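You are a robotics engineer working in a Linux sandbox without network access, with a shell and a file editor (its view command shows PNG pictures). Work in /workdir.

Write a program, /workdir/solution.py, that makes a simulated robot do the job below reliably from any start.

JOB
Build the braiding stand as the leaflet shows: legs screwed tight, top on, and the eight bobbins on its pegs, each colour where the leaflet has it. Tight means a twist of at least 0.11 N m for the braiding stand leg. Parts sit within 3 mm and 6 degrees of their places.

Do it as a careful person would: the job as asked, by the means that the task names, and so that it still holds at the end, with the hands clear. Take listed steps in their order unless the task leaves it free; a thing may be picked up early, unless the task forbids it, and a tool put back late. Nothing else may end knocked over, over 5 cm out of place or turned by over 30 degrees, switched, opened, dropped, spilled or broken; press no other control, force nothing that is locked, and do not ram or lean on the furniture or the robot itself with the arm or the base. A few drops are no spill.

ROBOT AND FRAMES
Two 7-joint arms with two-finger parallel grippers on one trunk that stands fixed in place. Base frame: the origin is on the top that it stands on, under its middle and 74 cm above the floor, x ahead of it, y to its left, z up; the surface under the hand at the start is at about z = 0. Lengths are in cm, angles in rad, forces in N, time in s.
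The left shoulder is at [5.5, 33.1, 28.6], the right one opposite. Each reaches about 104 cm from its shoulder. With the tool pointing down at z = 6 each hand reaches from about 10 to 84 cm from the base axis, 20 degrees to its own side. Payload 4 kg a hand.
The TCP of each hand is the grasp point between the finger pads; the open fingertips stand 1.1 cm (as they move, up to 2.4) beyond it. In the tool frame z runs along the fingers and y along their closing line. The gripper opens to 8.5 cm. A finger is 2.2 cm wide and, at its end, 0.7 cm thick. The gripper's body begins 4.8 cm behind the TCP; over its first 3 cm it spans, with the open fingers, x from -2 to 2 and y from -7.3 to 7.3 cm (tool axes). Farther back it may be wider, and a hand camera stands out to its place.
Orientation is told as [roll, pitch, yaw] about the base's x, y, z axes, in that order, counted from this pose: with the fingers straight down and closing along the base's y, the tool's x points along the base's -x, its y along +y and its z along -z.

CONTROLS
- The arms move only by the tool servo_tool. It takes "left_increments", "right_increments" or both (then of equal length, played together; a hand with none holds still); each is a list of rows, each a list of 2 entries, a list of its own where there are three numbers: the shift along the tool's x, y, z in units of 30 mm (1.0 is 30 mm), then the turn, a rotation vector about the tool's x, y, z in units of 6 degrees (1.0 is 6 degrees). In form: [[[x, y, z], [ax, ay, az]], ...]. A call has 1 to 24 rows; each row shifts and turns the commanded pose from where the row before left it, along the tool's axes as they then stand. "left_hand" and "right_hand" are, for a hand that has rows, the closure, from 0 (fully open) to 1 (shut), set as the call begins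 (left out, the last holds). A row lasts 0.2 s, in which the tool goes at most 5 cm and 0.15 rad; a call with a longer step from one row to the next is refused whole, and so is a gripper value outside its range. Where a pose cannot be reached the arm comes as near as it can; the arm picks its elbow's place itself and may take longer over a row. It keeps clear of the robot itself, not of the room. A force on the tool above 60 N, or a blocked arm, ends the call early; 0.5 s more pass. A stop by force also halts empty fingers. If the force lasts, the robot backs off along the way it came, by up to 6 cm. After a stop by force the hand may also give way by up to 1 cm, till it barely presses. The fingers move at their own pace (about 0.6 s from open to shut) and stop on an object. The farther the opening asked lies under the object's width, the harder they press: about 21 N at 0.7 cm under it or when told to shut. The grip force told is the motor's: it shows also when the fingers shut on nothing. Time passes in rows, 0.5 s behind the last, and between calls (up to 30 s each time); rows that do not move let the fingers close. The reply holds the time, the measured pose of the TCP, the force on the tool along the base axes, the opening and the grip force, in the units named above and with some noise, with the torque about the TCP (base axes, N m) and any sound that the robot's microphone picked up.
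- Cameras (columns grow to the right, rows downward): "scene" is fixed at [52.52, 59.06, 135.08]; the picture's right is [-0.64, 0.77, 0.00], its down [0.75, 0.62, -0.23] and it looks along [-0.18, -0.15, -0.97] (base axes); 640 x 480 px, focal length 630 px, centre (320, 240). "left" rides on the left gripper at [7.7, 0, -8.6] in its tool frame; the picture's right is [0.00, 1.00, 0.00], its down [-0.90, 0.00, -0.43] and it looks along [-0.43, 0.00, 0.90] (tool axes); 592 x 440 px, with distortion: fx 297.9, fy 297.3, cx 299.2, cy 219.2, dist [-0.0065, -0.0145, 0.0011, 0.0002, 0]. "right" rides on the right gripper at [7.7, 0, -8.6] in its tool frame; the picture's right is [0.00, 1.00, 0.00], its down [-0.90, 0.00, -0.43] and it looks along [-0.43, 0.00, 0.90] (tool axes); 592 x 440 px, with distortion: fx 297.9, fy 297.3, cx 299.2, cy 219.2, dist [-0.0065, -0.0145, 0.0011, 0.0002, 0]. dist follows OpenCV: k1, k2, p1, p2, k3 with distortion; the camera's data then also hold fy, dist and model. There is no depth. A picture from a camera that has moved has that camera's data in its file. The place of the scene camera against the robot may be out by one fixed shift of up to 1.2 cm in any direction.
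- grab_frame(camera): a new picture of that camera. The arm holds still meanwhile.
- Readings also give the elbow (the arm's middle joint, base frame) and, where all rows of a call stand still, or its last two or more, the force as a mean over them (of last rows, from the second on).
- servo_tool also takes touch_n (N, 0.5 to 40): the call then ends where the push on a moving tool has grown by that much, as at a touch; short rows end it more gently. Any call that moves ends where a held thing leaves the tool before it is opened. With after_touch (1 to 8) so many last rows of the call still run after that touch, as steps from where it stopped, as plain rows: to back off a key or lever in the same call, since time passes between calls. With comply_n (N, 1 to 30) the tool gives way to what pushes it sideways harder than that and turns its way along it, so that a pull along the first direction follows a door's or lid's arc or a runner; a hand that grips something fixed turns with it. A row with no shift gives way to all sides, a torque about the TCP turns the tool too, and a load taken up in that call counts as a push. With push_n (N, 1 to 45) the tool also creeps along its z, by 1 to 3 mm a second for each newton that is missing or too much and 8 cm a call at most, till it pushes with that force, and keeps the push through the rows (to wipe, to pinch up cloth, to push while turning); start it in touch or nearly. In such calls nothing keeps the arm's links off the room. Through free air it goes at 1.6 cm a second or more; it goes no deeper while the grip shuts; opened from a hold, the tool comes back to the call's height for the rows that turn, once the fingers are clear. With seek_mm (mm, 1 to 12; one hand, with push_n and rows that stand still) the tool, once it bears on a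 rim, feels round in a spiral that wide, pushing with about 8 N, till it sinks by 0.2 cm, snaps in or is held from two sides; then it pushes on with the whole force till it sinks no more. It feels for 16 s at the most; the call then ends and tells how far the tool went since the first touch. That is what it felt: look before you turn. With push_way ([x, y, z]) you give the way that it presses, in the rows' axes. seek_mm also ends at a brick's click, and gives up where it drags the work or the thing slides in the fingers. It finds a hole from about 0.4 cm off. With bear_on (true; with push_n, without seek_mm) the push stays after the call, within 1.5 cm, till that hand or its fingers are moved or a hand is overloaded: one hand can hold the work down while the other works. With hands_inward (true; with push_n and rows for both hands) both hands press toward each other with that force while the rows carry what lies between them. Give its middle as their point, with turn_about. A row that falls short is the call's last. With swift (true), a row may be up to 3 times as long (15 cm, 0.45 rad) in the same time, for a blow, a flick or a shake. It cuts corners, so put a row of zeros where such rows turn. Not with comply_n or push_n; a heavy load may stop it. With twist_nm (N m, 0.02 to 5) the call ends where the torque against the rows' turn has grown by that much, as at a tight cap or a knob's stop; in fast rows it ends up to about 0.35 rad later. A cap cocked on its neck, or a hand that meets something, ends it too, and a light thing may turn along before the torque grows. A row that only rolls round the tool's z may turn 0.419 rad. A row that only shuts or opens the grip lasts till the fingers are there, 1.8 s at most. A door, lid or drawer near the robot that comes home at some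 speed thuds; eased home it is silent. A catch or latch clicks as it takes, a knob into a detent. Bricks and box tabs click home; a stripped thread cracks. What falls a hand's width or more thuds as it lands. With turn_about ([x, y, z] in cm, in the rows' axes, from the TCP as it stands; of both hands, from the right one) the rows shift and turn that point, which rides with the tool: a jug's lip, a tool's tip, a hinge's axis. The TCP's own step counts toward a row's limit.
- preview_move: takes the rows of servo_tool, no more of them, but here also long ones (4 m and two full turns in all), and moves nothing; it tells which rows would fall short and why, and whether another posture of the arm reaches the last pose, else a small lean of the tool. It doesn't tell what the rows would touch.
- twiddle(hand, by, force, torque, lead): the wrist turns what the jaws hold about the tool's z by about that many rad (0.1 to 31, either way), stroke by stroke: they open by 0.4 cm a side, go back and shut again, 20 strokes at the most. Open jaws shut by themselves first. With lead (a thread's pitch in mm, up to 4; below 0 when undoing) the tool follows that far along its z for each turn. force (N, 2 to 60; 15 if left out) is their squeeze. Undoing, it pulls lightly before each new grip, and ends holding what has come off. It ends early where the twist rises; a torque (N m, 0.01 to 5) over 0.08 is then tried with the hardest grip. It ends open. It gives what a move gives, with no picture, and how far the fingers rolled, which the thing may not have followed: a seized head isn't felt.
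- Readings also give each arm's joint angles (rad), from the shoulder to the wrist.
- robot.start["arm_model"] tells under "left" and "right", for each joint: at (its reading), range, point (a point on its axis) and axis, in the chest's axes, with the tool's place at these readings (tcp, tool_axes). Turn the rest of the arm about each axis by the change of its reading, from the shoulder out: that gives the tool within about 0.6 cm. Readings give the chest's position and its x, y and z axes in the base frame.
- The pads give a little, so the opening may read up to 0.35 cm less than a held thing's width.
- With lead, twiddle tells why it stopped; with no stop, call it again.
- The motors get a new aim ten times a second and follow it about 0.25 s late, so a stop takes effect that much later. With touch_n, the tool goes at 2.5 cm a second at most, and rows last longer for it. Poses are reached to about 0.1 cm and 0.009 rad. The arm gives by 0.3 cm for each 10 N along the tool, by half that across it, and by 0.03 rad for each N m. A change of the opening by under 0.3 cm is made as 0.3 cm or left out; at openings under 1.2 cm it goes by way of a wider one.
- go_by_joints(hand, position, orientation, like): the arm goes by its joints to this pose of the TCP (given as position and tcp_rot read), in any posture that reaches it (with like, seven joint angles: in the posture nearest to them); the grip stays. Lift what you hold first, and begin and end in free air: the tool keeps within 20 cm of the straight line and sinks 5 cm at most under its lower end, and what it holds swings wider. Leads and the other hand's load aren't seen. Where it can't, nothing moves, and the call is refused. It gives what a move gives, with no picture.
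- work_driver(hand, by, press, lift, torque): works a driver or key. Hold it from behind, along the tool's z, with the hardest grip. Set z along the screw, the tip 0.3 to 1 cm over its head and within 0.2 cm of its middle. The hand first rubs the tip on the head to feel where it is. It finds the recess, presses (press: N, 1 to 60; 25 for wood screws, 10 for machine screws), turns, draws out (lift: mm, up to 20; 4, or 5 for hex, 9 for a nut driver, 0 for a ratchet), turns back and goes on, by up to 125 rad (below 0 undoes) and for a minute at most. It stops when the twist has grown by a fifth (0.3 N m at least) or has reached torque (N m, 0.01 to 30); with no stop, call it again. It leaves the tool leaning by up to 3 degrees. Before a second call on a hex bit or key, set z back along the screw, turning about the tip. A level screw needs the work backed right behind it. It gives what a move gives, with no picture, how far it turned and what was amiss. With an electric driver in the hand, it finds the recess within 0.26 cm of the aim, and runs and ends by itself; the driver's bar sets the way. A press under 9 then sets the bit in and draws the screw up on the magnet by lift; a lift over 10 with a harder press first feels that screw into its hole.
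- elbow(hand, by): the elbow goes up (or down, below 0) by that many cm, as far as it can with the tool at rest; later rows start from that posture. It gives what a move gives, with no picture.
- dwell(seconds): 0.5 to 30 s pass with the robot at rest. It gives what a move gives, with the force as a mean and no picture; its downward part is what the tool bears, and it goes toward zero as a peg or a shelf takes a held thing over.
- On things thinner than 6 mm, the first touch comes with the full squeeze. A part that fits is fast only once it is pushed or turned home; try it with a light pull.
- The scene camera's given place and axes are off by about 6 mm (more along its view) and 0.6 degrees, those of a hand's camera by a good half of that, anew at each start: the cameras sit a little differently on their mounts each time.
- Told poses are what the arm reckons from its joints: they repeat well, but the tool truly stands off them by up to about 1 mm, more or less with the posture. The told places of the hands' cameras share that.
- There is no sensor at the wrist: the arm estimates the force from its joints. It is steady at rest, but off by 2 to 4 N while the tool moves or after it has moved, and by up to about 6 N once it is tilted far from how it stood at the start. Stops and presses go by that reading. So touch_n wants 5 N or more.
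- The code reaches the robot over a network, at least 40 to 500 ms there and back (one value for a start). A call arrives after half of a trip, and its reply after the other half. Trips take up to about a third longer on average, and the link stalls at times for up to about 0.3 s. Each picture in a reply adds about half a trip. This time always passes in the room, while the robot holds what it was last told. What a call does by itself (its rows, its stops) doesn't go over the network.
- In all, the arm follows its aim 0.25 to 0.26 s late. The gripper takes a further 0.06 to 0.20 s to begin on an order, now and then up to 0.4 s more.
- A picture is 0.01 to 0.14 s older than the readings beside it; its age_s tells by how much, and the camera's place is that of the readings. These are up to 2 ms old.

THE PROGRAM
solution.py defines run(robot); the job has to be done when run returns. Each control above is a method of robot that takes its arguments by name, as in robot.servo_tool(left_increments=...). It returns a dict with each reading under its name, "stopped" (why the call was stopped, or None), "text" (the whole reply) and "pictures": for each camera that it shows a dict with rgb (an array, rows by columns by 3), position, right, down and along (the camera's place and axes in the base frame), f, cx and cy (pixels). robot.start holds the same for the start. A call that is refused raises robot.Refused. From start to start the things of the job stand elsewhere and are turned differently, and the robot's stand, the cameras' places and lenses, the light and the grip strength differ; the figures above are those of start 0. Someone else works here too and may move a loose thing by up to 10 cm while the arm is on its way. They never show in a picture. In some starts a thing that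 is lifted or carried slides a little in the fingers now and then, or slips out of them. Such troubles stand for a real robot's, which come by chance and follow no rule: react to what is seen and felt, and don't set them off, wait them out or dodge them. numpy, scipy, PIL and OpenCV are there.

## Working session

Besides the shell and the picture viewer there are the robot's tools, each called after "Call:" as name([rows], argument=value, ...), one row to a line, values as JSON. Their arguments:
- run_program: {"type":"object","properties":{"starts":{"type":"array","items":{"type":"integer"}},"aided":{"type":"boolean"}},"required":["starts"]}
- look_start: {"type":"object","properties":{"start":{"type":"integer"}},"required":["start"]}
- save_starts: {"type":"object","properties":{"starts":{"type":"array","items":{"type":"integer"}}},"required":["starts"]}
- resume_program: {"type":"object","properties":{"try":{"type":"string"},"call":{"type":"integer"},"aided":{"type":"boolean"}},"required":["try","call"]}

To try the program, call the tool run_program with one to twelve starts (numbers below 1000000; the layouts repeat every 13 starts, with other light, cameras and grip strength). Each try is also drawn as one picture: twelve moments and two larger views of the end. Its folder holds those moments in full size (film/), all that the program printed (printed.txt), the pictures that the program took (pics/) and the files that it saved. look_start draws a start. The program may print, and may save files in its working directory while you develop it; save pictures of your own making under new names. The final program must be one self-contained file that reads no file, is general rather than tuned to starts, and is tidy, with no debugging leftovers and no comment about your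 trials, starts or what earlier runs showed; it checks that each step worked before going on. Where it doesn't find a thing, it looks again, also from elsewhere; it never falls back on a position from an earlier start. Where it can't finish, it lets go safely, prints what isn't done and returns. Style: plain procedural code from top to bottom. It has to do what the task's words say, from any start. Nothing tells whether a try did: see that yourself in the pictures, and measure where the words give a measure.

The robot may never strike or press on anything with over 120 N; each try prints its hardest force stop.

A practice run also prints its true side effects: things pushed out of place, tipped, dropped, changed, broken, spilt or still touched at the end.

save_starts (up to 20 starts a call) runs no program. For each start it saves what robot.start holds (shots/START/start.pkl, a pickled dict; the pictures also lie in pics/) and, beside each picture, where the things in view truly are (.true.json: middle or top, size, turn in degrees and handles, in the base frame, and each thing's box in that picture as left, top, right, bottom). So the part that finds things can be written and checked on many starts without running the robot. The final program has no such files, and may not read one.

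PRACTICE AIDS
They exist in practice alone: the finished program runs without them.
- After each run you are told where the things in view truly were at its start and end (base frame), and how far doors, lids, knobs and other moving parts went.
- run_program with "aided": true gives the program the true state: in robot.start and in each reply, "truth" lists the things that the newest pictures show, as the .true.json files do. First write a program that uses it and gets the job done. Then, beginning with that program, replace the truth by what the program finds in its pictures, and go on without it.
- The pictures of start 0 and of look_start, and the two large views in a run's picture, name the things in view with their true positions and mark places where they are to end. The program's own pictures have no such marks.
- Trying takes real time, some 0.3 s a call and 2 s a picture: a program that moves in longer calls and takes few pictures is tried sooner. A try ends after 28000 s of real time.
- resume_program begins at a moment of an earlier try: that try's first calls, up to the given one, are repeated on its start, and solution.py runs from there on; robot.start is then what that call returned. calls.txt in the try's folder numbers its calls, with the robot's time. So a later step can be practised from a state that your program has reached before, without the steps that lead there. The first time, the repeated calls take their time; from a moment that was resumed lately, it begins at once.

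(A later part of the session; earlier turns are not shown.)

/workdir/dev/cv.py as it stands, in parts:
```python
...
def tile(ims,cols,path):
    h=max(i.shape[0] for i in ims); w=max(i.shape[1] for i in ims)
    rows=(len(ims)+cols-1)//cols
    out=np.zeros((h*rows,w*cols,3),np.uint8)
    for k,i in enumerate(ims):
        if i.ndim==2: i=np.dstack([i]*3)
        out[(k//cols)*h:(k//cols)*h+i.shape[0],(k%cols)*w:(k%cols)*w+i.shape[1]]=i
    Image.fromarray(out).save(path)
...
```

```bash
cd /workdir && ls -la . src dev runs v | head -120 && cat src/a_head.py src/b_plan.py
```

```text
.:
total 40
drwxr-xr-x  9 agent agent 4096 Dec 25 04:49 .
drwxr-xr-x 22 root  root  4096 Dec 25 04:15 ..
drwxr-xr-x  3 agent agent 4096 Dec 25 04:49 dev
drwxr-xr-x  2 agent agent 4096 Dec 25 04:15 pics
drwxr-xr-x  8 agent agent 4096 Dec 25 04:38 runs
drwxr-xr-x 15 agent agent 4096 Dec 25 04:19 shots
-rw-r--r--  1 agent agent  851 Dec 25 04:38 solution.py
drwxr-xr-x  2 agent agent 4096 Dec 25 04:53 src
drwxr-xr-x  3 agent agent 4096 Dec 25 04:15 start0
drwxr-xr-x  2 agent agent 4096 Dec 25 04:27 v

dev:
total 36
drwxr-xr-x 3 agent agent 4096 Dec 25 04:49 .
drwxr-xr-x 9 agent agent 4096 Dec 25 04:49 ..
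drwxr-xr-x 2 agent agent 4096 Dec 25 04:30 __pycache__
-rw-r--r-- 1 agent agent 1380 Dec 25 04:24 cv.py
-rw-r--r-- 1 agent agent 2379 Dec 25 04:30 ex.py
-rw-r--r-- 1 agent agent 1943 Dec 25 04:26 kin.py
-rw-r--r-- 1 agent agent 1515 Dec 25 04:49 layouts.py
-rw-r--r-- 1 agent agent 3233 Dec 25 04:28 reach.py
-rw-r--r-- 1 agent agent 2942 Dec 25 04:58 t_plan.py

runs:
total 32
drwxr-xr-x 8 agent agent 4096 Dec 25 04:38 .
drwxr-xr-x 9 agent agent 4096 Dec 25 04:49 ..
drwxr-xr-x 3 agent agent 4096 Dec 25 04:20 002_start7
drwxr-xr-x 4 agent agent 4096 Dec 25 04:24 003_start0
drwxr-xr-x 4 agent agent 4096 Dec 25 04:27 004_start0
drwxr-xr-x 4 agent agent 4096 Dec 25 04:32 005_start0
drwxr-xr-x 4 agent agent 4096 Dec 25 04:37 006_start0
drwxr-xr-x 4 agent agent 4096 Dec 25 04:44 007_start0

src:
total 28
drwxr-xr-x 2 agent agent 4096 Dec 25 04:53 .
drwxr-xr-x 9 agent agent 4096 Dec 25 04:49 ..
-rw-r--r-- 1 agent agent 1151 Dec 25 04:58 a_head.py
-rw-r--r-- 1 agent agent 9922 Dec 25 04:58 b_plan.py
-rw-r--r-- 1 agent agent 4036 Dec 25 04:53 c_move.py

v:
total 7400
drwxr-xr-x 2 agent agent    4096 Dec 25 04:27 .
drwxr-xr-x 9 agent agent    4096 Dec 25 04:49 ..
-rw-r--r-- 1 agent agent 1300997 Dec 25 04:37 a.png
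-rw-r--r-- 1 agent agent  583072 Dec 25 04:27 b.png
-rw-r--r-- 1 agent agent 1735655 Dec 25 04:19 scenes0.png
-rw-r--r-- 1 agent agent 1825730 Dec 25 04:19 scenes1.png
-rw-r--r-- 1 agent agent 1684954 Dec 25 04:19 scenes2.png
-rw-r--r-- 1 agent agent  427352 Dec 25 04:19 scenes3.png
"""Build the braiding stand: four legs, eight bobbins, then the top.

The left arm does the work and finds everything with its own camera.
Lengths are in cm, angles in rad, all in the base frame unless said otherwise.
A "stance" is a tool pose with a level closing line: (x, y, z, azimuth, tilt).
The azimuth is the side that the camera is on; a negative tilt lifts that side.
"""
from types import SimpleNamespace

import cv2
import numpy as np
from scipy.sparse import csr_matrix
from scipy.sparse.csgraph import dijkstra
from scipy.spatial.transform import Rotation

# The kit.
FOOT_R, FOOT_H = 11.8, 2.2
LEG_CIRCLE, PEG_CIRCLE = 5.2, 9.3
PEG_R, PEG_TOP = 0.4, 4.6
LEG_R, LEG_BODY, STUD, TENON, TENON_R = 1.1, 18.0, 1.1, 1.6, 0.5
PITCH, THREAD = 0.125, 0.375
RACK_H, RACK_SHOULDER = 4.4, 19.9
BOBBIN_R, BOBBIN_H, LABEL_R, TRAY_FLOOR = 1.8, 3.4, 1.4, 0.4
TOP_R, TOP_H, TOP_BORE, TOP_HOLE = 7.8, 1.6, 2.0, 0.55

# The arm.
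UPPER_ARM, FOREARM, WRIST = 42.1, 31.4, 30.95
FULL_OPENING = 8.5
UP = np.array([0.0, 0.0, 1.0])
DOWN_POSE = np.diag([-1.0, 1.0, -1.0])
STILL = [[0, 0, 0], [0, 0, 0]]


class Trouble(Exception):
    """A step did not work."""


# ---------------------------------------------------------------- geometry

def wrap(angle, period=2 * np.pi):
    return (angle + period / 2) % period - period / 2


def heading(angle):
    angle = np.asarray(angle, float)
    return np.stack([np.cos(angle), np.sin(angle), 0 * angle], -1)


def turn(vector):
    return Rotation.from_rotvec(vector).as_matrix()


def turn_between(a, b):
    """The rotation vector that takes axes a to axes b, in a's frame."""
    return Rotation.from_matrix(a.T @ b).as_rotvec()


def axes_of(stance):
    stance = np.asarray(stance, float)
    side, tilt = heading(stance[..., 3]), stance[..., 4, None]
    x = side * np.cos(tilt) - UP * np.sin(tilt)
    z = -side * np.sin(tilt) - UP * np.cos(tilt)
    return np.stack([x, np.cross(z, x), z], -1)


def stance_at(point, azimuth, tilt, offset=(0, 0, 0)):
    """The stance that puts the tool-frame point `offset` at `point`."""
    stance = np.array([*point, azimuth, tilt], float)
    stance[:3] -= axes_of(stance) @ offset
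    return stance


def raised(stance, by):
    return stance + [0, 0, by, 0, 0]


def ring(pose, radius, count):
    """Places spread round a disc's pose (x, y, yaw), half a step off its yaw."""
    angles = pose[2] + (np.arange(count) + 0.5) * 2 * np.pi / count
    return pose[:2] + radius * heading(angles)[:, :2]


# ---------------------------------------------------------------- planning

def joints_for(job, stances, flipped):
    """Joint angles of the left arm, elbow up and wrist plain or flipped, and the slack to their limits."""
    stances = np.atleast_2d(stances)
    axes = axes_of(stances)
    wrist = stances[:, :3] - WRIST * axes[:, :, 2] - job.shoulder
    bearing = np.arctan2(wrist[:, 1], wrist[:, 0])
    span = np.linalg.norm(wrist, axis=1)
    bend = np.arccos(np.clip((span ** 2 - UPPER_ARM ** 2 - FOREARM ** 2) / (2 * UPPER_ARM * FOREARM), -1, 1))
    lean = np.arccos(wrist[:, 2] / span) - np.arctan2(FOREARM * np.sin(bend), UPPER_ARM + FOREARM * np.cos(bend))
    forearm = Rotation.from_euler("ZY", np.stack([bearing, lean + bend], 1)).as_matrix()
    hand = forearm.transpose(0, 2, 1) @ axes
    sign = -1 if flipped else 1
    twist = np.arctan2(sign * hand[:, 1, 2], sign * hand[:, 0, 2])
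    flex = np.arccos(np.clip(hand[:, 2, 2], -1, 1))
    roll = np.arctan2(-sign * hand[:, 2, 1], sign * hand[:, 2, 0])
    slack = np.min([2.49 - bend, bend - 0.3, 1.97 - flex, flex - 0.2, 2.9 - abs(twist), 2.9 - abs(roll),
                    2.4 - abs(bearing), (np.hypot(wrist[:, 0], wrist[:, 1]) - 11) / 20], axis=0)
    return np.stack([-bearing, lean, 0 * lean, bend, twist, sign * flex, roll], 1), slack


def unwound(job, stance, flipped):
    """The same stance, with the whole turns of its azimuth as the wrist has to make them."""
    joints = joints_for(job, stance, flipped)[0][0]
    near = -joints[0] - joints[4] - joints[6]
    return np.array([*stance[:3], near + wrap(stance[3] - near), stance[4]])


def fingertip(opening):
    return np.interp(opening, [3.5, 5, 6.5, 8.5], [2.4, 2.25, 1.9, 1.1])


def hand_balls(opening):
    """The hand as balls (x, y, z, radius) in the tool frame."""
    half, tip = opening / 2, fingertip(opening)
    elbow = np.array([np.interp(opening, [0, 3.5, 8.5], [5.1, 5.8, 6.1]), np.interp(opening, [0, 3.5, 8.5], [-6.4, -7, -8.5])])
    balls = [(5, 0, -11.3, 1), (5.9, 0, -15, 2.3), (0, 0, -31, 5.5)] + [(0, 0, z, 3.9) for z in np.arange(-12.5, -28, -3)]
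    for s in (-1, 1):
        for x in (-0.7, 0.7):
            balls += [(x, s * (half + 0.35), tip - z, 0.4) for z in (0.4, 1.4)]
            balls += [(x, s * (half + 0.9), tip - z, 0.45) for z in (1.0, 1.8, 2.6, 3.4)]
        balls += [(0, s * (half + 0.75), tip - z, 0.6) for z in (1.2, 2.4)]
        for y, z in np.linspace([half + 1.7, tip - 4.7], elbow, 5):
            balls.append((0, s * y, z, 1.2 if z > -4 else 0.95))
        for y, z in np.linspace([half + 1.0, tip - 4.5], [1.3, -7.6], 4):
            balls += [(x, s * y, z, 0.8) for x in (-1.2, 1.2)]
        balls += [(0, s * 3.8, -8.2, 1.6), (0, s, -6.6, 1.9), (0, s * 2, -8.6, 2), (s * 2.2, 0, -11.2, 1.8),
                  (-4.3, s * 0.8, -9, 1.5), (-4.3, s * 0.8, -11, 1.5), (8, s * 0.7, -9.6, 1.9), (5.9, s * 2.4, -15, 2.3)]
    return np.array(balls)


def obstacles(job):
    """Everything known to stand on the table, as posts (x, y, radius, bottom, top)."""
    x, y, z = job.shoulder
    posts = [(x, y, 5.7, 0, 75), (x, y, 7.3, z - 7, z + 9), (-2, 0, 7.5, 0, 100)]
    if job.foot is not None:
        posts.append((*job.foot[:2], FOOT_R, 0, FOOT_H))
        for k, peg in enumerate(ring(job.foot, PEG_CIRCLE, 8)):
            posts.append((*peg, BOBBIN_R, 0, FOOT_H + BOBBIN_H) if k in job.pegged else (*peg, PEG_R, 0, PEG_TOP))
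        posts += [(*ring(job.foot, LEG_CIRCLE, 4)[k], LEG_R, 0, FOOT_H + LEG_BODY + TENON) for k in job.screwed]
        if job.topped:
            posts.append((*job.foot[:2], TOP_R, FOOT_H + LEG_BODY, FOOT_H + LEG_BODY + TOP_H))
    if job.top is not None:
        posts.append((*job.top[:2], TOP_R, 0, TOP_H))
    posts += [(*hole, 3.7, 0, RACK_H) for hole in job.rack]
    posts += [(*leg, LEG_R, 0, RACK_SHOULDER + TENON) for leg in job.legs]
    posts += [(*bobbin.at[:2], BOBBIN_R, 0, bobbin.at[2]) for bobbin in job.bobbins]
    return np.array(posts)


def clearance(stances, balls, posts):
    """The narrowest gap between the balls and the posts, the table or the leaflet behind the arm."""
    stances = np.atleast_2d(stances)
    at = (stances[:, None, :3] + balls[:, :3] @ axes_of(stances).transpose(0, 2, 1)).astype(np.float32)
    gap = np.minimum(at[..., 2], 0.94 * at[..., 0] + 0.33 * np.minimum(at[..., 2], 34))
    for x, y, radius, bottom, top in posts.astype(np.float32):
        out = np.hypot(at[..., 0] - x, at[..., 1] - y) - radius
        over = np.maximum(at[..., 2] - top, bottom - at[..., 2])
        gap = np.minimum(gap, np.minimum(np.maximum(out, over), 0) + np.hypot(out.clip(0), over.clip(0)))
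    return (gap - balls[:, 3]).min(1)


def distance(a, b):
    return np.linalg.norm((a - b) * [1, 1, 1, 12, 20], axis=-1)


def find_route(job, start, goal, balls):
    """The shortest chain of stances from start to goal that keeps clear and in reach."""
    posts = obstacles(job)
    ends = np.array([start, goal])
    end_gap, end_slack = clearance(ends, balls, posts), joints_for(job, ends, job.flipped)[1]

    def good(stances):
        away = distance(stances[:, None], ends)
        gap = np.minimum(1.4, (end_gap - 0.2 + 0.1 * (away - 3).clip(0)).min(1))
        slack = np.minimum(0, (end_slack - 0.02 + 0.004 * away).min(1))
        return (clearance(stances, balls, posts) >= gap) & (joints_for(job, stances, job.flipped)[1] >= slack)

    def open_way(a, b):
        stances = np.linspace(a, b, int(distance(a, b) / 1.2) + 3)
        return abs(np.diff(joints_for(job, stances, job.flipped)[0], axis=0)).max() < 0.6 and good(stances).all()

    if open_way(start, goal):
        return [start, goal]
    random = np.random.default_rng(len(posts))
    back = axes_of(ends)[:, :, 2]
    near = [end + [*(way * [-b, -b, 0] + UP * u), 0, 0] for end, way in zip(ends, back)
            for b in (0, 3, 6, 10) for u in (0, 3, 7, 12, 18) if b or u]
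    for count, spread in ((300, 1.0), (700, 1.3), (1100, 1.8)):
        share = random.random((12 * count, 1)) * 1.2 - 0.1
        mixed = start + share.clip(0, 1) * (goal - start)
        mixed[::2, :3] += WRIST * (axes_of(mixed)[:, :, 2] - back[0] - share * (back[1] - back[0]))[::2]
        mixed += random.normal(size=mixed.shape) * [7, 7, 0, 0.3, 0.1] * spread * random.random(share.shape) ** 0.5
        mixed[:, 2] += 16 * spread * random.random(len(mixed)) ** 3
        nodes = np.vstack([near, mixed[joints_for(job, mixed, job.flipped)[1] > 0][:4 * count]])
        nodes = np.vstack([ends, nodes[good(nodes)][:count]])
        length = distance(nodes[:, None], nodes)
        cost = length * (1 + length / 12) * (1 + (nodes[:, None, 2] + nodes[:, 2]) / 40) * (length < 16)
        tried = set()
        for _ in range(count):
            before = dijkstra(csr_matrix(cost), indices=1, return_predecessors=True)[1]
            if before[0] < 0:
                break
            chain = [0]
            while chain[-1] != 1:
                chain.append(before[chain[-1]])
            steps = set(zip(chain, chain[1:]))
            blocked = [(a, b) for a, b in steps - tried if not open_way(nodes[a], nodes[b])]
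            tried |= steps
            for a, b in blocked:
                cost[a, b] = cost[b, a] = 0
            if not blocked:
                route = [0]
                while route[-1] < len(chain) - 1:
                    route.append(next(k for k in range(len(chain) - 1, route[-1], -1)
                                      if k == route[-1] + 1 or open_way(nodes[chain[route[-1]]], nodes[chain[k]])))
                return [nodes[chain[k]] for k in route]
    raise Trouble("there is no clear way for the hand")


def rate_stances(job, point, tilts, offset, opening, lift, posts, flipped):
    """Stances that put `offset` on `point`, from all sides, each with the room it has there and `lift` higher."""
    stances = np.array([stance_at(point, azimuth, tilt, offset) for tilt in tilts for azimuth in np.radians(np.arange(0, 360, 4))])
    slack = np.min([joints_for(job, raised(stances, by), flipped)[1] for by in (0, lift)], axis=0)
    stances, slack = stances[slack > 0], slack[slack > 0]
    if not len(stances):
        return stances, slack
    room = np.min([clearance(raised(stances, by), hand_balls(opening), posts) for by in (0, lift / 2, lift)], axis=0)
    return stances, np.minimum(room, 0.3 + 5 * slack)


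def gate(job, flipped):
    """A stance high in front of the arm, where the wrist is nearly straight and can be flipped."""
    return stance_at(job.shoulder + [29, 3, 25], 0.1, -1.38 if flipped else -0.52, (0, 0, -WRIST))
```

```bash
cd /workdir && cat src/c_move.py dev/layouts.py dev/t_plan.py dev/cv.py dev/ex.py solution.py
```

```text
# ---------------------------------------------------------------- moving

def tool_pose(job, hand="left"):
    reading = job.reading
    axes = Rotation.from_euler("xyz", reading[hand + "_tcp_rot"]).as_matrix() @ DOWN_POSE
    return np.array(reading[hand + "_position"], float), axes


def stance_now(job):
    place, axes = tool_pose(job)
    azimuth = np.arctan2(axes[0, 1], -axes[1, 1])
    tilt = np.arctan2(-axes[:, 2] @ heading(azimuth), -axes[2, 2])
    return unwound(job, np.array([*place, azimuth, tilt]), job.flipped)


def pose_of(stance):
    return np.array(stance[:3], float), axes_of(stance)


def rows_through(poses):
    return [[(a.T @ (q - p) / 3).tolist(), (turn_between(a, b) / np.radians(6)).tolist()]
            for (p, a), (q, b) in zip(poses, poses[1:])]


def send(job, rows, hand="left", **options):
    """Play the rows; tell whether they ran to their end."""
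    for first in range(0, len(rows), 24):
        job.reading = job.robot.servo_tool(**{hand + "_increments": rows[first:first + 24]}, **options)
        if job.reading["stopped"] or "out of reach" in job.reading["text"]:
            return False
    return True


def glide(job, place, axes, step=2.5, rest=0, hand="left", **options):
    """Go straight to a pose."""
    start, start_axes = tool_pose(job, hand)
    vector = turn_between(start_axes, axes)
    count = int(max(np.linalg.norm(place - start) / step, np.linalg.norm(vector) / 0.13)) + 1
    poses = [(start + t * (place - start), start_axes @ turn(t * vector)) for t in np.linspace(0, 1, count + 1)]
    return send(job, rows_through(poses) + [STILL] * rest, hand, **options)


def settle(job, place, axes, points=((0, 0, 0),), within=0.06):
    """Nudge the tool until these tool-frame points are where the pose puts them."""
    for _ in range(3):
        now, now_axes = tool_pose(job)
        if np.linalg.norm(now - place + np.array(points) @ (now_axes - axes).T, axis=1).max() < within:
            return
        glide(job, place, axes, step=1.0, rest=1)


def set_opening(job, opening):
    send(job, [STILL], left_hand=float(np.clip(1 - opening / FULL_OPENING, 0, 1)))


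def hand_and_load(job):
    return np.vstack([hand_balls(job.reading["left_opening"]), *job.load])


def follow(job, route):
    """Move along a route, the slower the less room there is."""
    balls, posts = hand_and_load(job), obstacles(job)
    poses = [tool_pose(job)]
    for a, b in zip(route, route[1:]):
        stances = np.linspace(a, b, int(distance(a, b) / 0.8) + 2)
        step = np.clip(1.2 * clearance(stances, balls, posts), 1.0, 3.0 if job.load else 4.2)
        change = abs(stances[1] - stances[0])
        rows = np.maximum(np.linalg.norm(change[:3]) / step, np.hypot(*change[3:]) / (0.11 if job.load else 0.135))
        clock = np.cumsum(rows) - rows[0]
        shares = np.interp(np.linspace(0, clock[-1], int(clock[-1]) + 2), clock, np.linspace(0, 1, len(clock)))
        poses += [pose_of(a + share * (b - a)) for share in [*shares[1:], 1]]
    return send(job, rows_through(poses))


def go_by_joints(job, stance, flipped):
    angles = Rotation.from_matrix(axes_of(stance) @ DOWN_POSE).as_euler("xyz")
    job.reading = job.robot.go_by_joints(hand="left", position=stance[:3].tolist(), orientation=angles.tolist(),
                                         like=joints_for(job, stance, flipped)[0][0].tolist())
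    job.flipped = flipped


def travel(job, goal, flipped=False):
    """Bring the hand to a stance by a clear way, flipping the wrist where needed."""
    def leg_to(target):
        if not follow(job, find_route(job, stance_now(job), unwound(job, target, job.flipped), hand_and_load(job))):
            raise Trouble("the arm stopped on its way: " + str(job.reading["stopped"] or "out of reach"))

    twist = joints_for(job, goal, flipped)[0][0, 4]
    if flipped != job.flipped or (flipped and twist * job.reading["left_joint angles"][4] < 0):
        leg_to(gate(job, job.flipped))
        go_by_joints(job, gate(job, flipped), flipped)
    leg_to(goal)


import json, pickle, numpy as np
from types import SimpleNamespace as NS
def load_src():
    import glob, types, sys
    m=types.ModuleType('sol'); code=''.join(open(f).read() for f in sorted(glob.glob('/workdir/src/*.py')))
    open('/tmp/sol_cat.py','w').write(code)
    exec(compile(code,'/tmp/sol_cat.py','exec'),m.__dict__); return m
def rot(a): a=np.radians(a); return np.array([[np.cos(a),-np.sin(a)],[np.sin(a),np.cos(a)]])
def layout(s):
    th={}
    for c in ['scene','left','right']:
        for t in json.load(open(f'/workdir/shots/{s%13}/pics/000_{c}.true.json'))['things']: th[(t['name'],tuple(t['centre']))]=t
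    g=lambda n:[t for t in th.values() if t['name']==n]
    f=g('braiding stand foot')[0]; tp=g('braiding stand top')[0]; tr=g('bobbin tray')[0]
    legs=[np.array(t['centre'][:2]) for t in g('braiding stand leg')]
    if len(legs)<4:
        r=g('stand leg rack')[0]; legs=[np.array(r['centre'][:2])+rot(r['yaw'])@[a,b] for a in(-3.2,3.2) for b in(-3.2,3.2)]
    cols=[('yellow',-9.9,-3.3),('red',-3.3,-3.3),('red',3.3,-3.3),('blue',9.9,-3.3),('green',-9.9,3.3),('blue',-3.3,3.3),('yellow',3.3,3.3),('green',9.9,3.3)]
    bob=[NS(colour=c,at=np.array([*(np.array(tr['centre'][:2])+rot(tr['yaw']-90)@[a,b]),3.8])) for c,a,b in cols]
    return NS(shoulder=np.array([6,33,28.6]),foot=np.array([*f['centre'][:2],np.radians(f['yaw']-90)]),top=np.array([*tp['centre'][:2],np.radians(tp['yaw']-90)]),
              legs=legs,rack=list(legs),bobbins=bob,pegged=set(),screwed=set(),topped=False)
import sys,time; sys.path.insert(0,'/workdir/dev')
from layouts import *
m=load_src()
plan={4:'yellow',3:'yellow',2:'blue',1:'blue',0:'red',7:'red',6:'green',5:'green'}
off=(0,0,1.6); TILTS=np.radians([-64,-58,-52,-46,-40,-34,-28])
def pair(m,job,k,b,side):
    peg=m.ring(job.foot,m.PEG_CIRCLE,8)[k]
    S,room=m.rate_stances(job,[*peg,2.2+2.1],TILTS,off,4.2,4,m.obstacles(job),True); QS,sl=m.joints_for(job,S,True)
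    rest=job.bobbins; job.bobbins=[x for x in rest if x is not b]
    P,pr=m.rate_stances(job,b.at-[0,0,1.3],np.unique(S[:,4]),off,4.8,4,m.obstacles(job),True); job.bobbins=rest
    QP,sp=m.joints_for(job,P,True)
    f=lambda r:np.interp(r,[-5,0.2,0.5,0.9],[-50,-1,0,0.5])
    sc=(1.5*f(room)+np.minimum(sl,0.3)-0.3*abs(S[:,4]+0.75)+0.3*(np.sign(QS[:,4])==side))[:,None]+f(pr)+np.minimum(sp,0.3)-0.05*np.abs(QS[:,None]-QP).sum(2)
    sc-=100*((S[:,4,None]!=P[:,4])|(QS[:,4,None]*QP[:,4]<0))
    i,j=np.unravel_index(np.argmax(sc),sc.shape)
    return (sc[i,j],b,m.unwound(job,P[j],True),m.unwound(job,S[i],True),room[i],pr[j],np.sign(QS[i,4]))
def choose(m,job,k,c,side):
    bs=[b for b in job.bobbins if b.colour==c]; other=[j for j in plan if plan[j]==c and j!=k and j not in job.pegged]
    opts=[pair(m,job,k,b,side) for b in bs]
    if other and len(bs)==2: return opts[int(np.argmax([opts[i][0]+pair(m,job,other[0],bs[1-i],0)[0] for i in(0,1)]))]
    return max(opts,key=lambda o:o[0])
def room(m,job,foot):
    j=NS(**vars(job)); j.foot=foot; j.legs=[]; j.screwed={0,1,2,3}
    return min(m.rate_stances(j,[*m.ring(foot,m.PEG_CIRCLE,8)[k],4.3],TILTS[1:5],off,4.2,4,m.obstacles(j),True)[1].max() for k in(3,4))
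def shift(m,job):
    o=[(min(room(m,job,job.foot+d*m.heading(job.foot[2]+a)),0.6)-0.03*d,d,a) for d,a in [(0,0)]+[(d,a) for d in(2,3.5) for a in(np.pi/8,-np.pi/8)]]
    return max(o)
if __name__=='__main__':
  for s in range(13):
    job=layout(s); _,d,a=shift(m,job); job.foot=job.foot+d*m.heading(job.foot[2]+a)
    job.legs=[]; job.screwed={0,1,2,3}; job.flipped=True; out=[]; t0=time.time(); cur=m.gate(job,True); side=0
    def R(a,b,balls):
        try: n=m.find_route(job,a,b,balls); return '%d/z%.0f'%(len(n),max(x[2] for x in n))
        except m.Trouble: return 'NONE'
    for k,c in plan.items():
        _,b,pk,pl,r1,r2,sd=choose(m,job,k,c,side); n=''
        if side and sd!=side: n='G'+R(cur,m.gate(job,True),m.hand_balls(4.2))+' '; cur=m.gate(job,True)
        side=sd; n+=R(cur,m.raised(pk,5),m.hand_balls(4.8))
        job.bobbins=[x for x in job.bobbins if x is not b]
        ax=m.axes_of(pk); balls=np.vstack([m.hand_balls(3.6),[[*(np.array(off)+ax.T@[0,0,z]),1.9] for z in(-0.9,0.1)]])
        c=R(m.raised(pk,5),m.raised(pl,4),balls); cur=m.raised(pl,4)
        out.append('%d:%.0f %.2f %.1f %s%s'%(k,np.degrees(pl[4]),r1,r2,c,' !!' if 'NONE' in n else '')); job.pegged.add(k)
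    print(s,d,round(a,1),'|'.join(out),R(cur,m.gate(job,True),m.hand_balls(4.2)),'%.0fs'%(time.time()-t0))
import numpy as np, cv2, pickle, json
from PIL import Image
def project(c,P):
    P=np.asarray(P,float); d=P-np.asarray(c['position'])
    z=d@np.asarray(c['along']); x=d@np.asarray(c['right'])/z; y=d@np.asarray(c['down'])/z
    k1,k2,p1,p2,k3=c.get('dist',np.zeros(5)); r2=x*x+y*y; g=1+k1*r2+k2*r2**2+k3*r2**3
    xd=x*g+2*p1*x*y+p2*(r2+2*x*x); yd=y*g+p1*(r2+2*y*y)+2*p2*x*y
    return np.stack([c['f']*xd+c['cx'],c.get('fy',c['f'])*yd+c['cy']],-1)
def ortho(c,cen,z,half,res):
    g=np.arange(-half,half,res); X,Y=np.meshgrid(cen[0]+g,cen[1]+g,indexing='ij')
    uv=project(c,np.stack([X,Y,np.full_like(X,z)],-1)).astype(np.float32)
    return cv2.remap(c['rgb'],uv[...,0],uv[...,1],cv2.INTER_CUBIC)
def grid(im,half,res,step=1):
    im=im.copy()
    for v in np.arange(-int(half),half,step):
        k=int(round((v+half)/res)); 
        im[k,::4]=(0,255,255); im[::4,k]=(0,255,255)
    return im
def tile(ims,cols,path):
    h=max(i.shape[0] for i in ims); w=max(i.shape[1] for i in ims)
    rows=(len(ims)+cols-1)//cols
    out=np.zeros((h*rows,w*cols,3),np.uint8)
    for k,i in enumerate(ims):
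        if i.ndim==2: i=np.dstack([i]*3)
        out[(k//cols)*h:(k//cols)*h+i.shape[0],(k%cols)*w:(k%cols)*w+i.shape[1]]=i
    Image.fromarray(out).save(path)
def zoom(im,box,s):
    return cv2.resize(im[box[1]:box[3],box[0]:box[2]],None,fx=s,fy=s,interpolation=cv2.INTER_CUBIC)
import numpy as np, time, pickle
from kin import *
from reach import hand_spheres, cyl_dist
class E: pass
S=E()
def init(robot,model=None):
    S.robot=robot; S.r=robot.start; S.log=[]
    st=robot.start if 'arm_model' in robot.start else pickle.load(open('/workdir/shots/0/start.pkl','rb'))
    S.A={h:arm(st,h) for h in('left','right')}; S.cmd={}
def extra(r): return [l for l in r['text'].split('\n') if not l.startswith(('left_','right_','chest','t:','left joints','right joints'))]
def pose(h='left'): return np.array(S.r[h+'_position']),Rm(S.r[h+'_tcp_rot'])
def show(tag,h='left'):
    r=S.r; print(tag,'t',r['t'],r[h+'_position'],r[h+'_tcp_rot'],'F',r[h+'_contact_force'],'T',r[h+'_torque'],'o',r[h+'_opening'],r[h+'_gripper_force'],r['stopped'] or '',extra(r) or '')
def go(p,R,h='left',q7=None):
    p=np.array(p,float); q0=np.array(S.r[h+'_joint angles'])
    if h=='left':
        w=p-31*R[:,2]-[6,33,0]; seeds=np.array([[-np.arctan2(w[1],w[0]),0.3,0,2,0,1,a] for a in ((-2,0,2) if q7 is None else (q7,))])
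        q,e=ik(S.A[h],p,R,seeds,pull=seeds); q=q[np.argmin(1e3*e+np.abs(q-q0).sum(1))]
    else: q=ik(S.A[h],p,R,q0)[0][0]
    S.r=S.robot.go_by_joints(hand=h,position=list(p),orientation=list(rpy_of(R)),like=list(q)); S.cmd[h]=(p,R)
def rows_to(p0,Ra,p,Rb,step=3,turn=0.14,n=None):
    rv=Rot.from_matrix(Ra.T@Rb).as_rotvec()
    n=n or max(1,int(np.ceil(max(np.linalg.norm(p-p0)/step,np.linalg.norm(rv)/turn))))
    rows=[];R=Ra
    for i in range(n):
        rows.append([list(R.T@(p-p0)/n/3),list(rv/n/np.radians(6))]); R=R@Rot.from_rotvec(rv/n).as_matrix()
    return rows
Z=[[0,0,0],[0,0,0]]
def line(p,R=None,h='left',step=3,frm='cmd',still=0,**kw):
    p0,Ra=S.cmd[h] if frm=='cmd' and h in S.cmd else pose(h); p=np.array(p,float); R=Ra if R is None else R
    rows=rows_to(p0,Ra,p,R,step)+[Z]*still
    for i in range(0,len(rows),24): S.r=S.robot.servo_tool(**{h+'_increments':rows[i:i+24]},**kw)
    S.cmd[h]=(p,R)
    if S.r['stopped']: S.cmd.pop(h)
def grip(o,h='left',n=1):
    S.r=S.robot.servo_tool(**{h+'_increments':[Z]*n,h+'_hand':float(np.clip(1-o/8.5,0,1))})
def look(name,cam='left'):
    r=S.robot.grab_frame(camera=cam); S.log.append((name,r,{k:v for k,v in S.r.items() if k!='pictures'})); return r
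def save(): pickle.dump(S.log,open('log.pkl','wb'))
def truth(name,r=None): return [t for t in (r or S.r)['truth'] if name in t['name']]
import sys; sys.path.insert(0,'/workdir/dev')
from ex import *
def yaw(tag):
    r=look(tag); c=r['pictures']['left']
    print('   ',tag,[(t['centre'],t['yaw']) for t in r['truth'] if t['name'].endswith(('stand leg','foot')) and t['centre'][1]>30],'cam az',round(np.degrees(np.arctan2(c['right'][1],c['right'][0])),1))
def run(robot):
    init(robot)
    grip(0); yaw('0')
    def roll(a,n,**kw):
        S.r=robot.servo_tool(left_increments=[[[0,0,0],[0,0,a/n/np.radians(6)]]]*n,**kw); r=S.r
        print('roll',a,r['t'],r['left_tcp_rot'][2],'Tz',r['left_torque'][2],r['left_contact_force'],r['left_gripper_force'],extra(r))
    for i in range(6): roll(-0.1,2); yaw('u')
    for i in range(12): roll(0.1,2); yaw('t')
    for i in range(4): roll(-0.1,2); yaw('u')
    grip(3.2)
    for i in range(3): roll(-0.1,2)
    for i in range(3): roll(0.1,2)
```

View /workdir/start0/pics/000_scene.png

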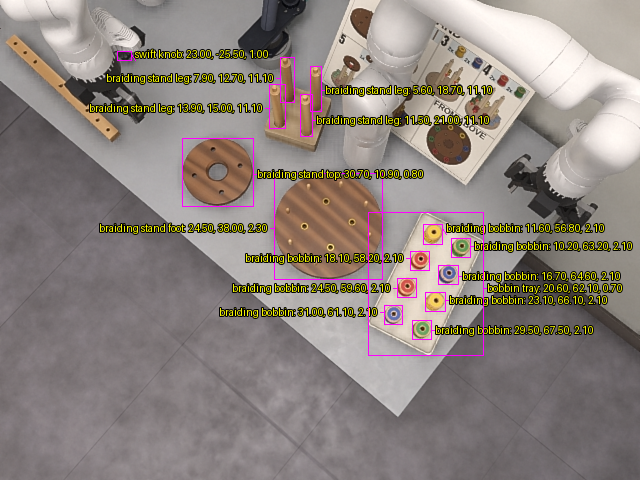

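```bash
cd /workdir && cat > /tmp/a.py <<'E'
import sys; sys.path.insert(0,'/workdir/dev')
from cv import *
L=pickle.load(open('runs/003_start0/log.pkl','rb'))
print([n for n,_ in L])
ims=[r['pictures']['left']['rgb'] for n,r in L]
tile(ims[:12],3,'v/a.png')
print({k:(v if k!='rgb' else v.shape) for k,v in L[1][1]['pictures']['left'].items()})
print(L[1][1].keys())
s=pickle.load(open('shots/0/start.pkl','rb')); print(s.keys()); print(s['text'][:1500])
E
python /tmp/a.py
```

```text
['a', 'tray', 'b', 'foot', 'foot2', 'c', 'rack', 'd', 'top', 'legs side', 'leaflet']
{'position': array([28.44, 66.12, 22.61]), 'right': array([ 0.8087, -0.5882,  0.0025]), 'down': array([-0.5312, -0.7284,  0.4326]), 'along': array([-0.2526, -0.3512, -0.9016]), 'f': 297.9, 'cx': 299.2, 'cy': 219.2, 'fy': 297.3, 'dist': array([-0.0065, -0.0145,  0.0011,  0.0002,  0.    ]), 'model': 'radial', 'age_s': 0.043, 'rgb': (440, 592, 3)}
dict_keys(['stopped', 'text', 'taken', 'truth', 'pictures'])
dict_keys(['stopped', 'text', 't', 'left_position', 'left_tcp_rot', 'left_contact_force', 'left_torque', 'left_opening', 'left_gripper_force', 'left_joint angles', 'left_elbow', 'right_position', 'right_tcp_rot', 'right_contact_force', 'right_torque', 'right_opening', 'right_gripper_force', 'right_joint angles', 'right_elbow', 'chest position', 'chest axes', 'pictures', 'arm_model'])
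t: 0.0
left_position: [6.22, 67.66, 33.97]
left_tcp_rot: [0.0, 0.0, 0.002]
left_contact_force: [0.0, 0.0, 0.0]
left_torque: [0.0, 0.0, 0.0]
left_opening: 8.51
left_gripper_force: 0.0
left_joint angles: [-1.47, 0.086, 0.11, 1.663, -0.01, 1.393, -1.562]
left_elbow: [5.79, 36.72, 70.49]
right_position: [37.61, 0.67, 33.44]
right_tcp_rot: [0.0, 0.0, 0.0]
right_contact_force: [0.0, 0.0, 0.0]
right_torque: [0.0, 0.0, 0.0]
right_opening: 8.51
right_gripper_force: 0.1
right_joint angles: [0.833, 0.363, 0.026, 1.321, -0.009, 1.459, 2.335]
right_elbow: [16.51, -22.31, 67.9]
chest position: [-0.0, 0.01, 28.59]
chest axes: [[1.0, -0.0002, 0.0], [0.0002, 1.0, 0.0], [0.0, 0.0, 1.0]]
```

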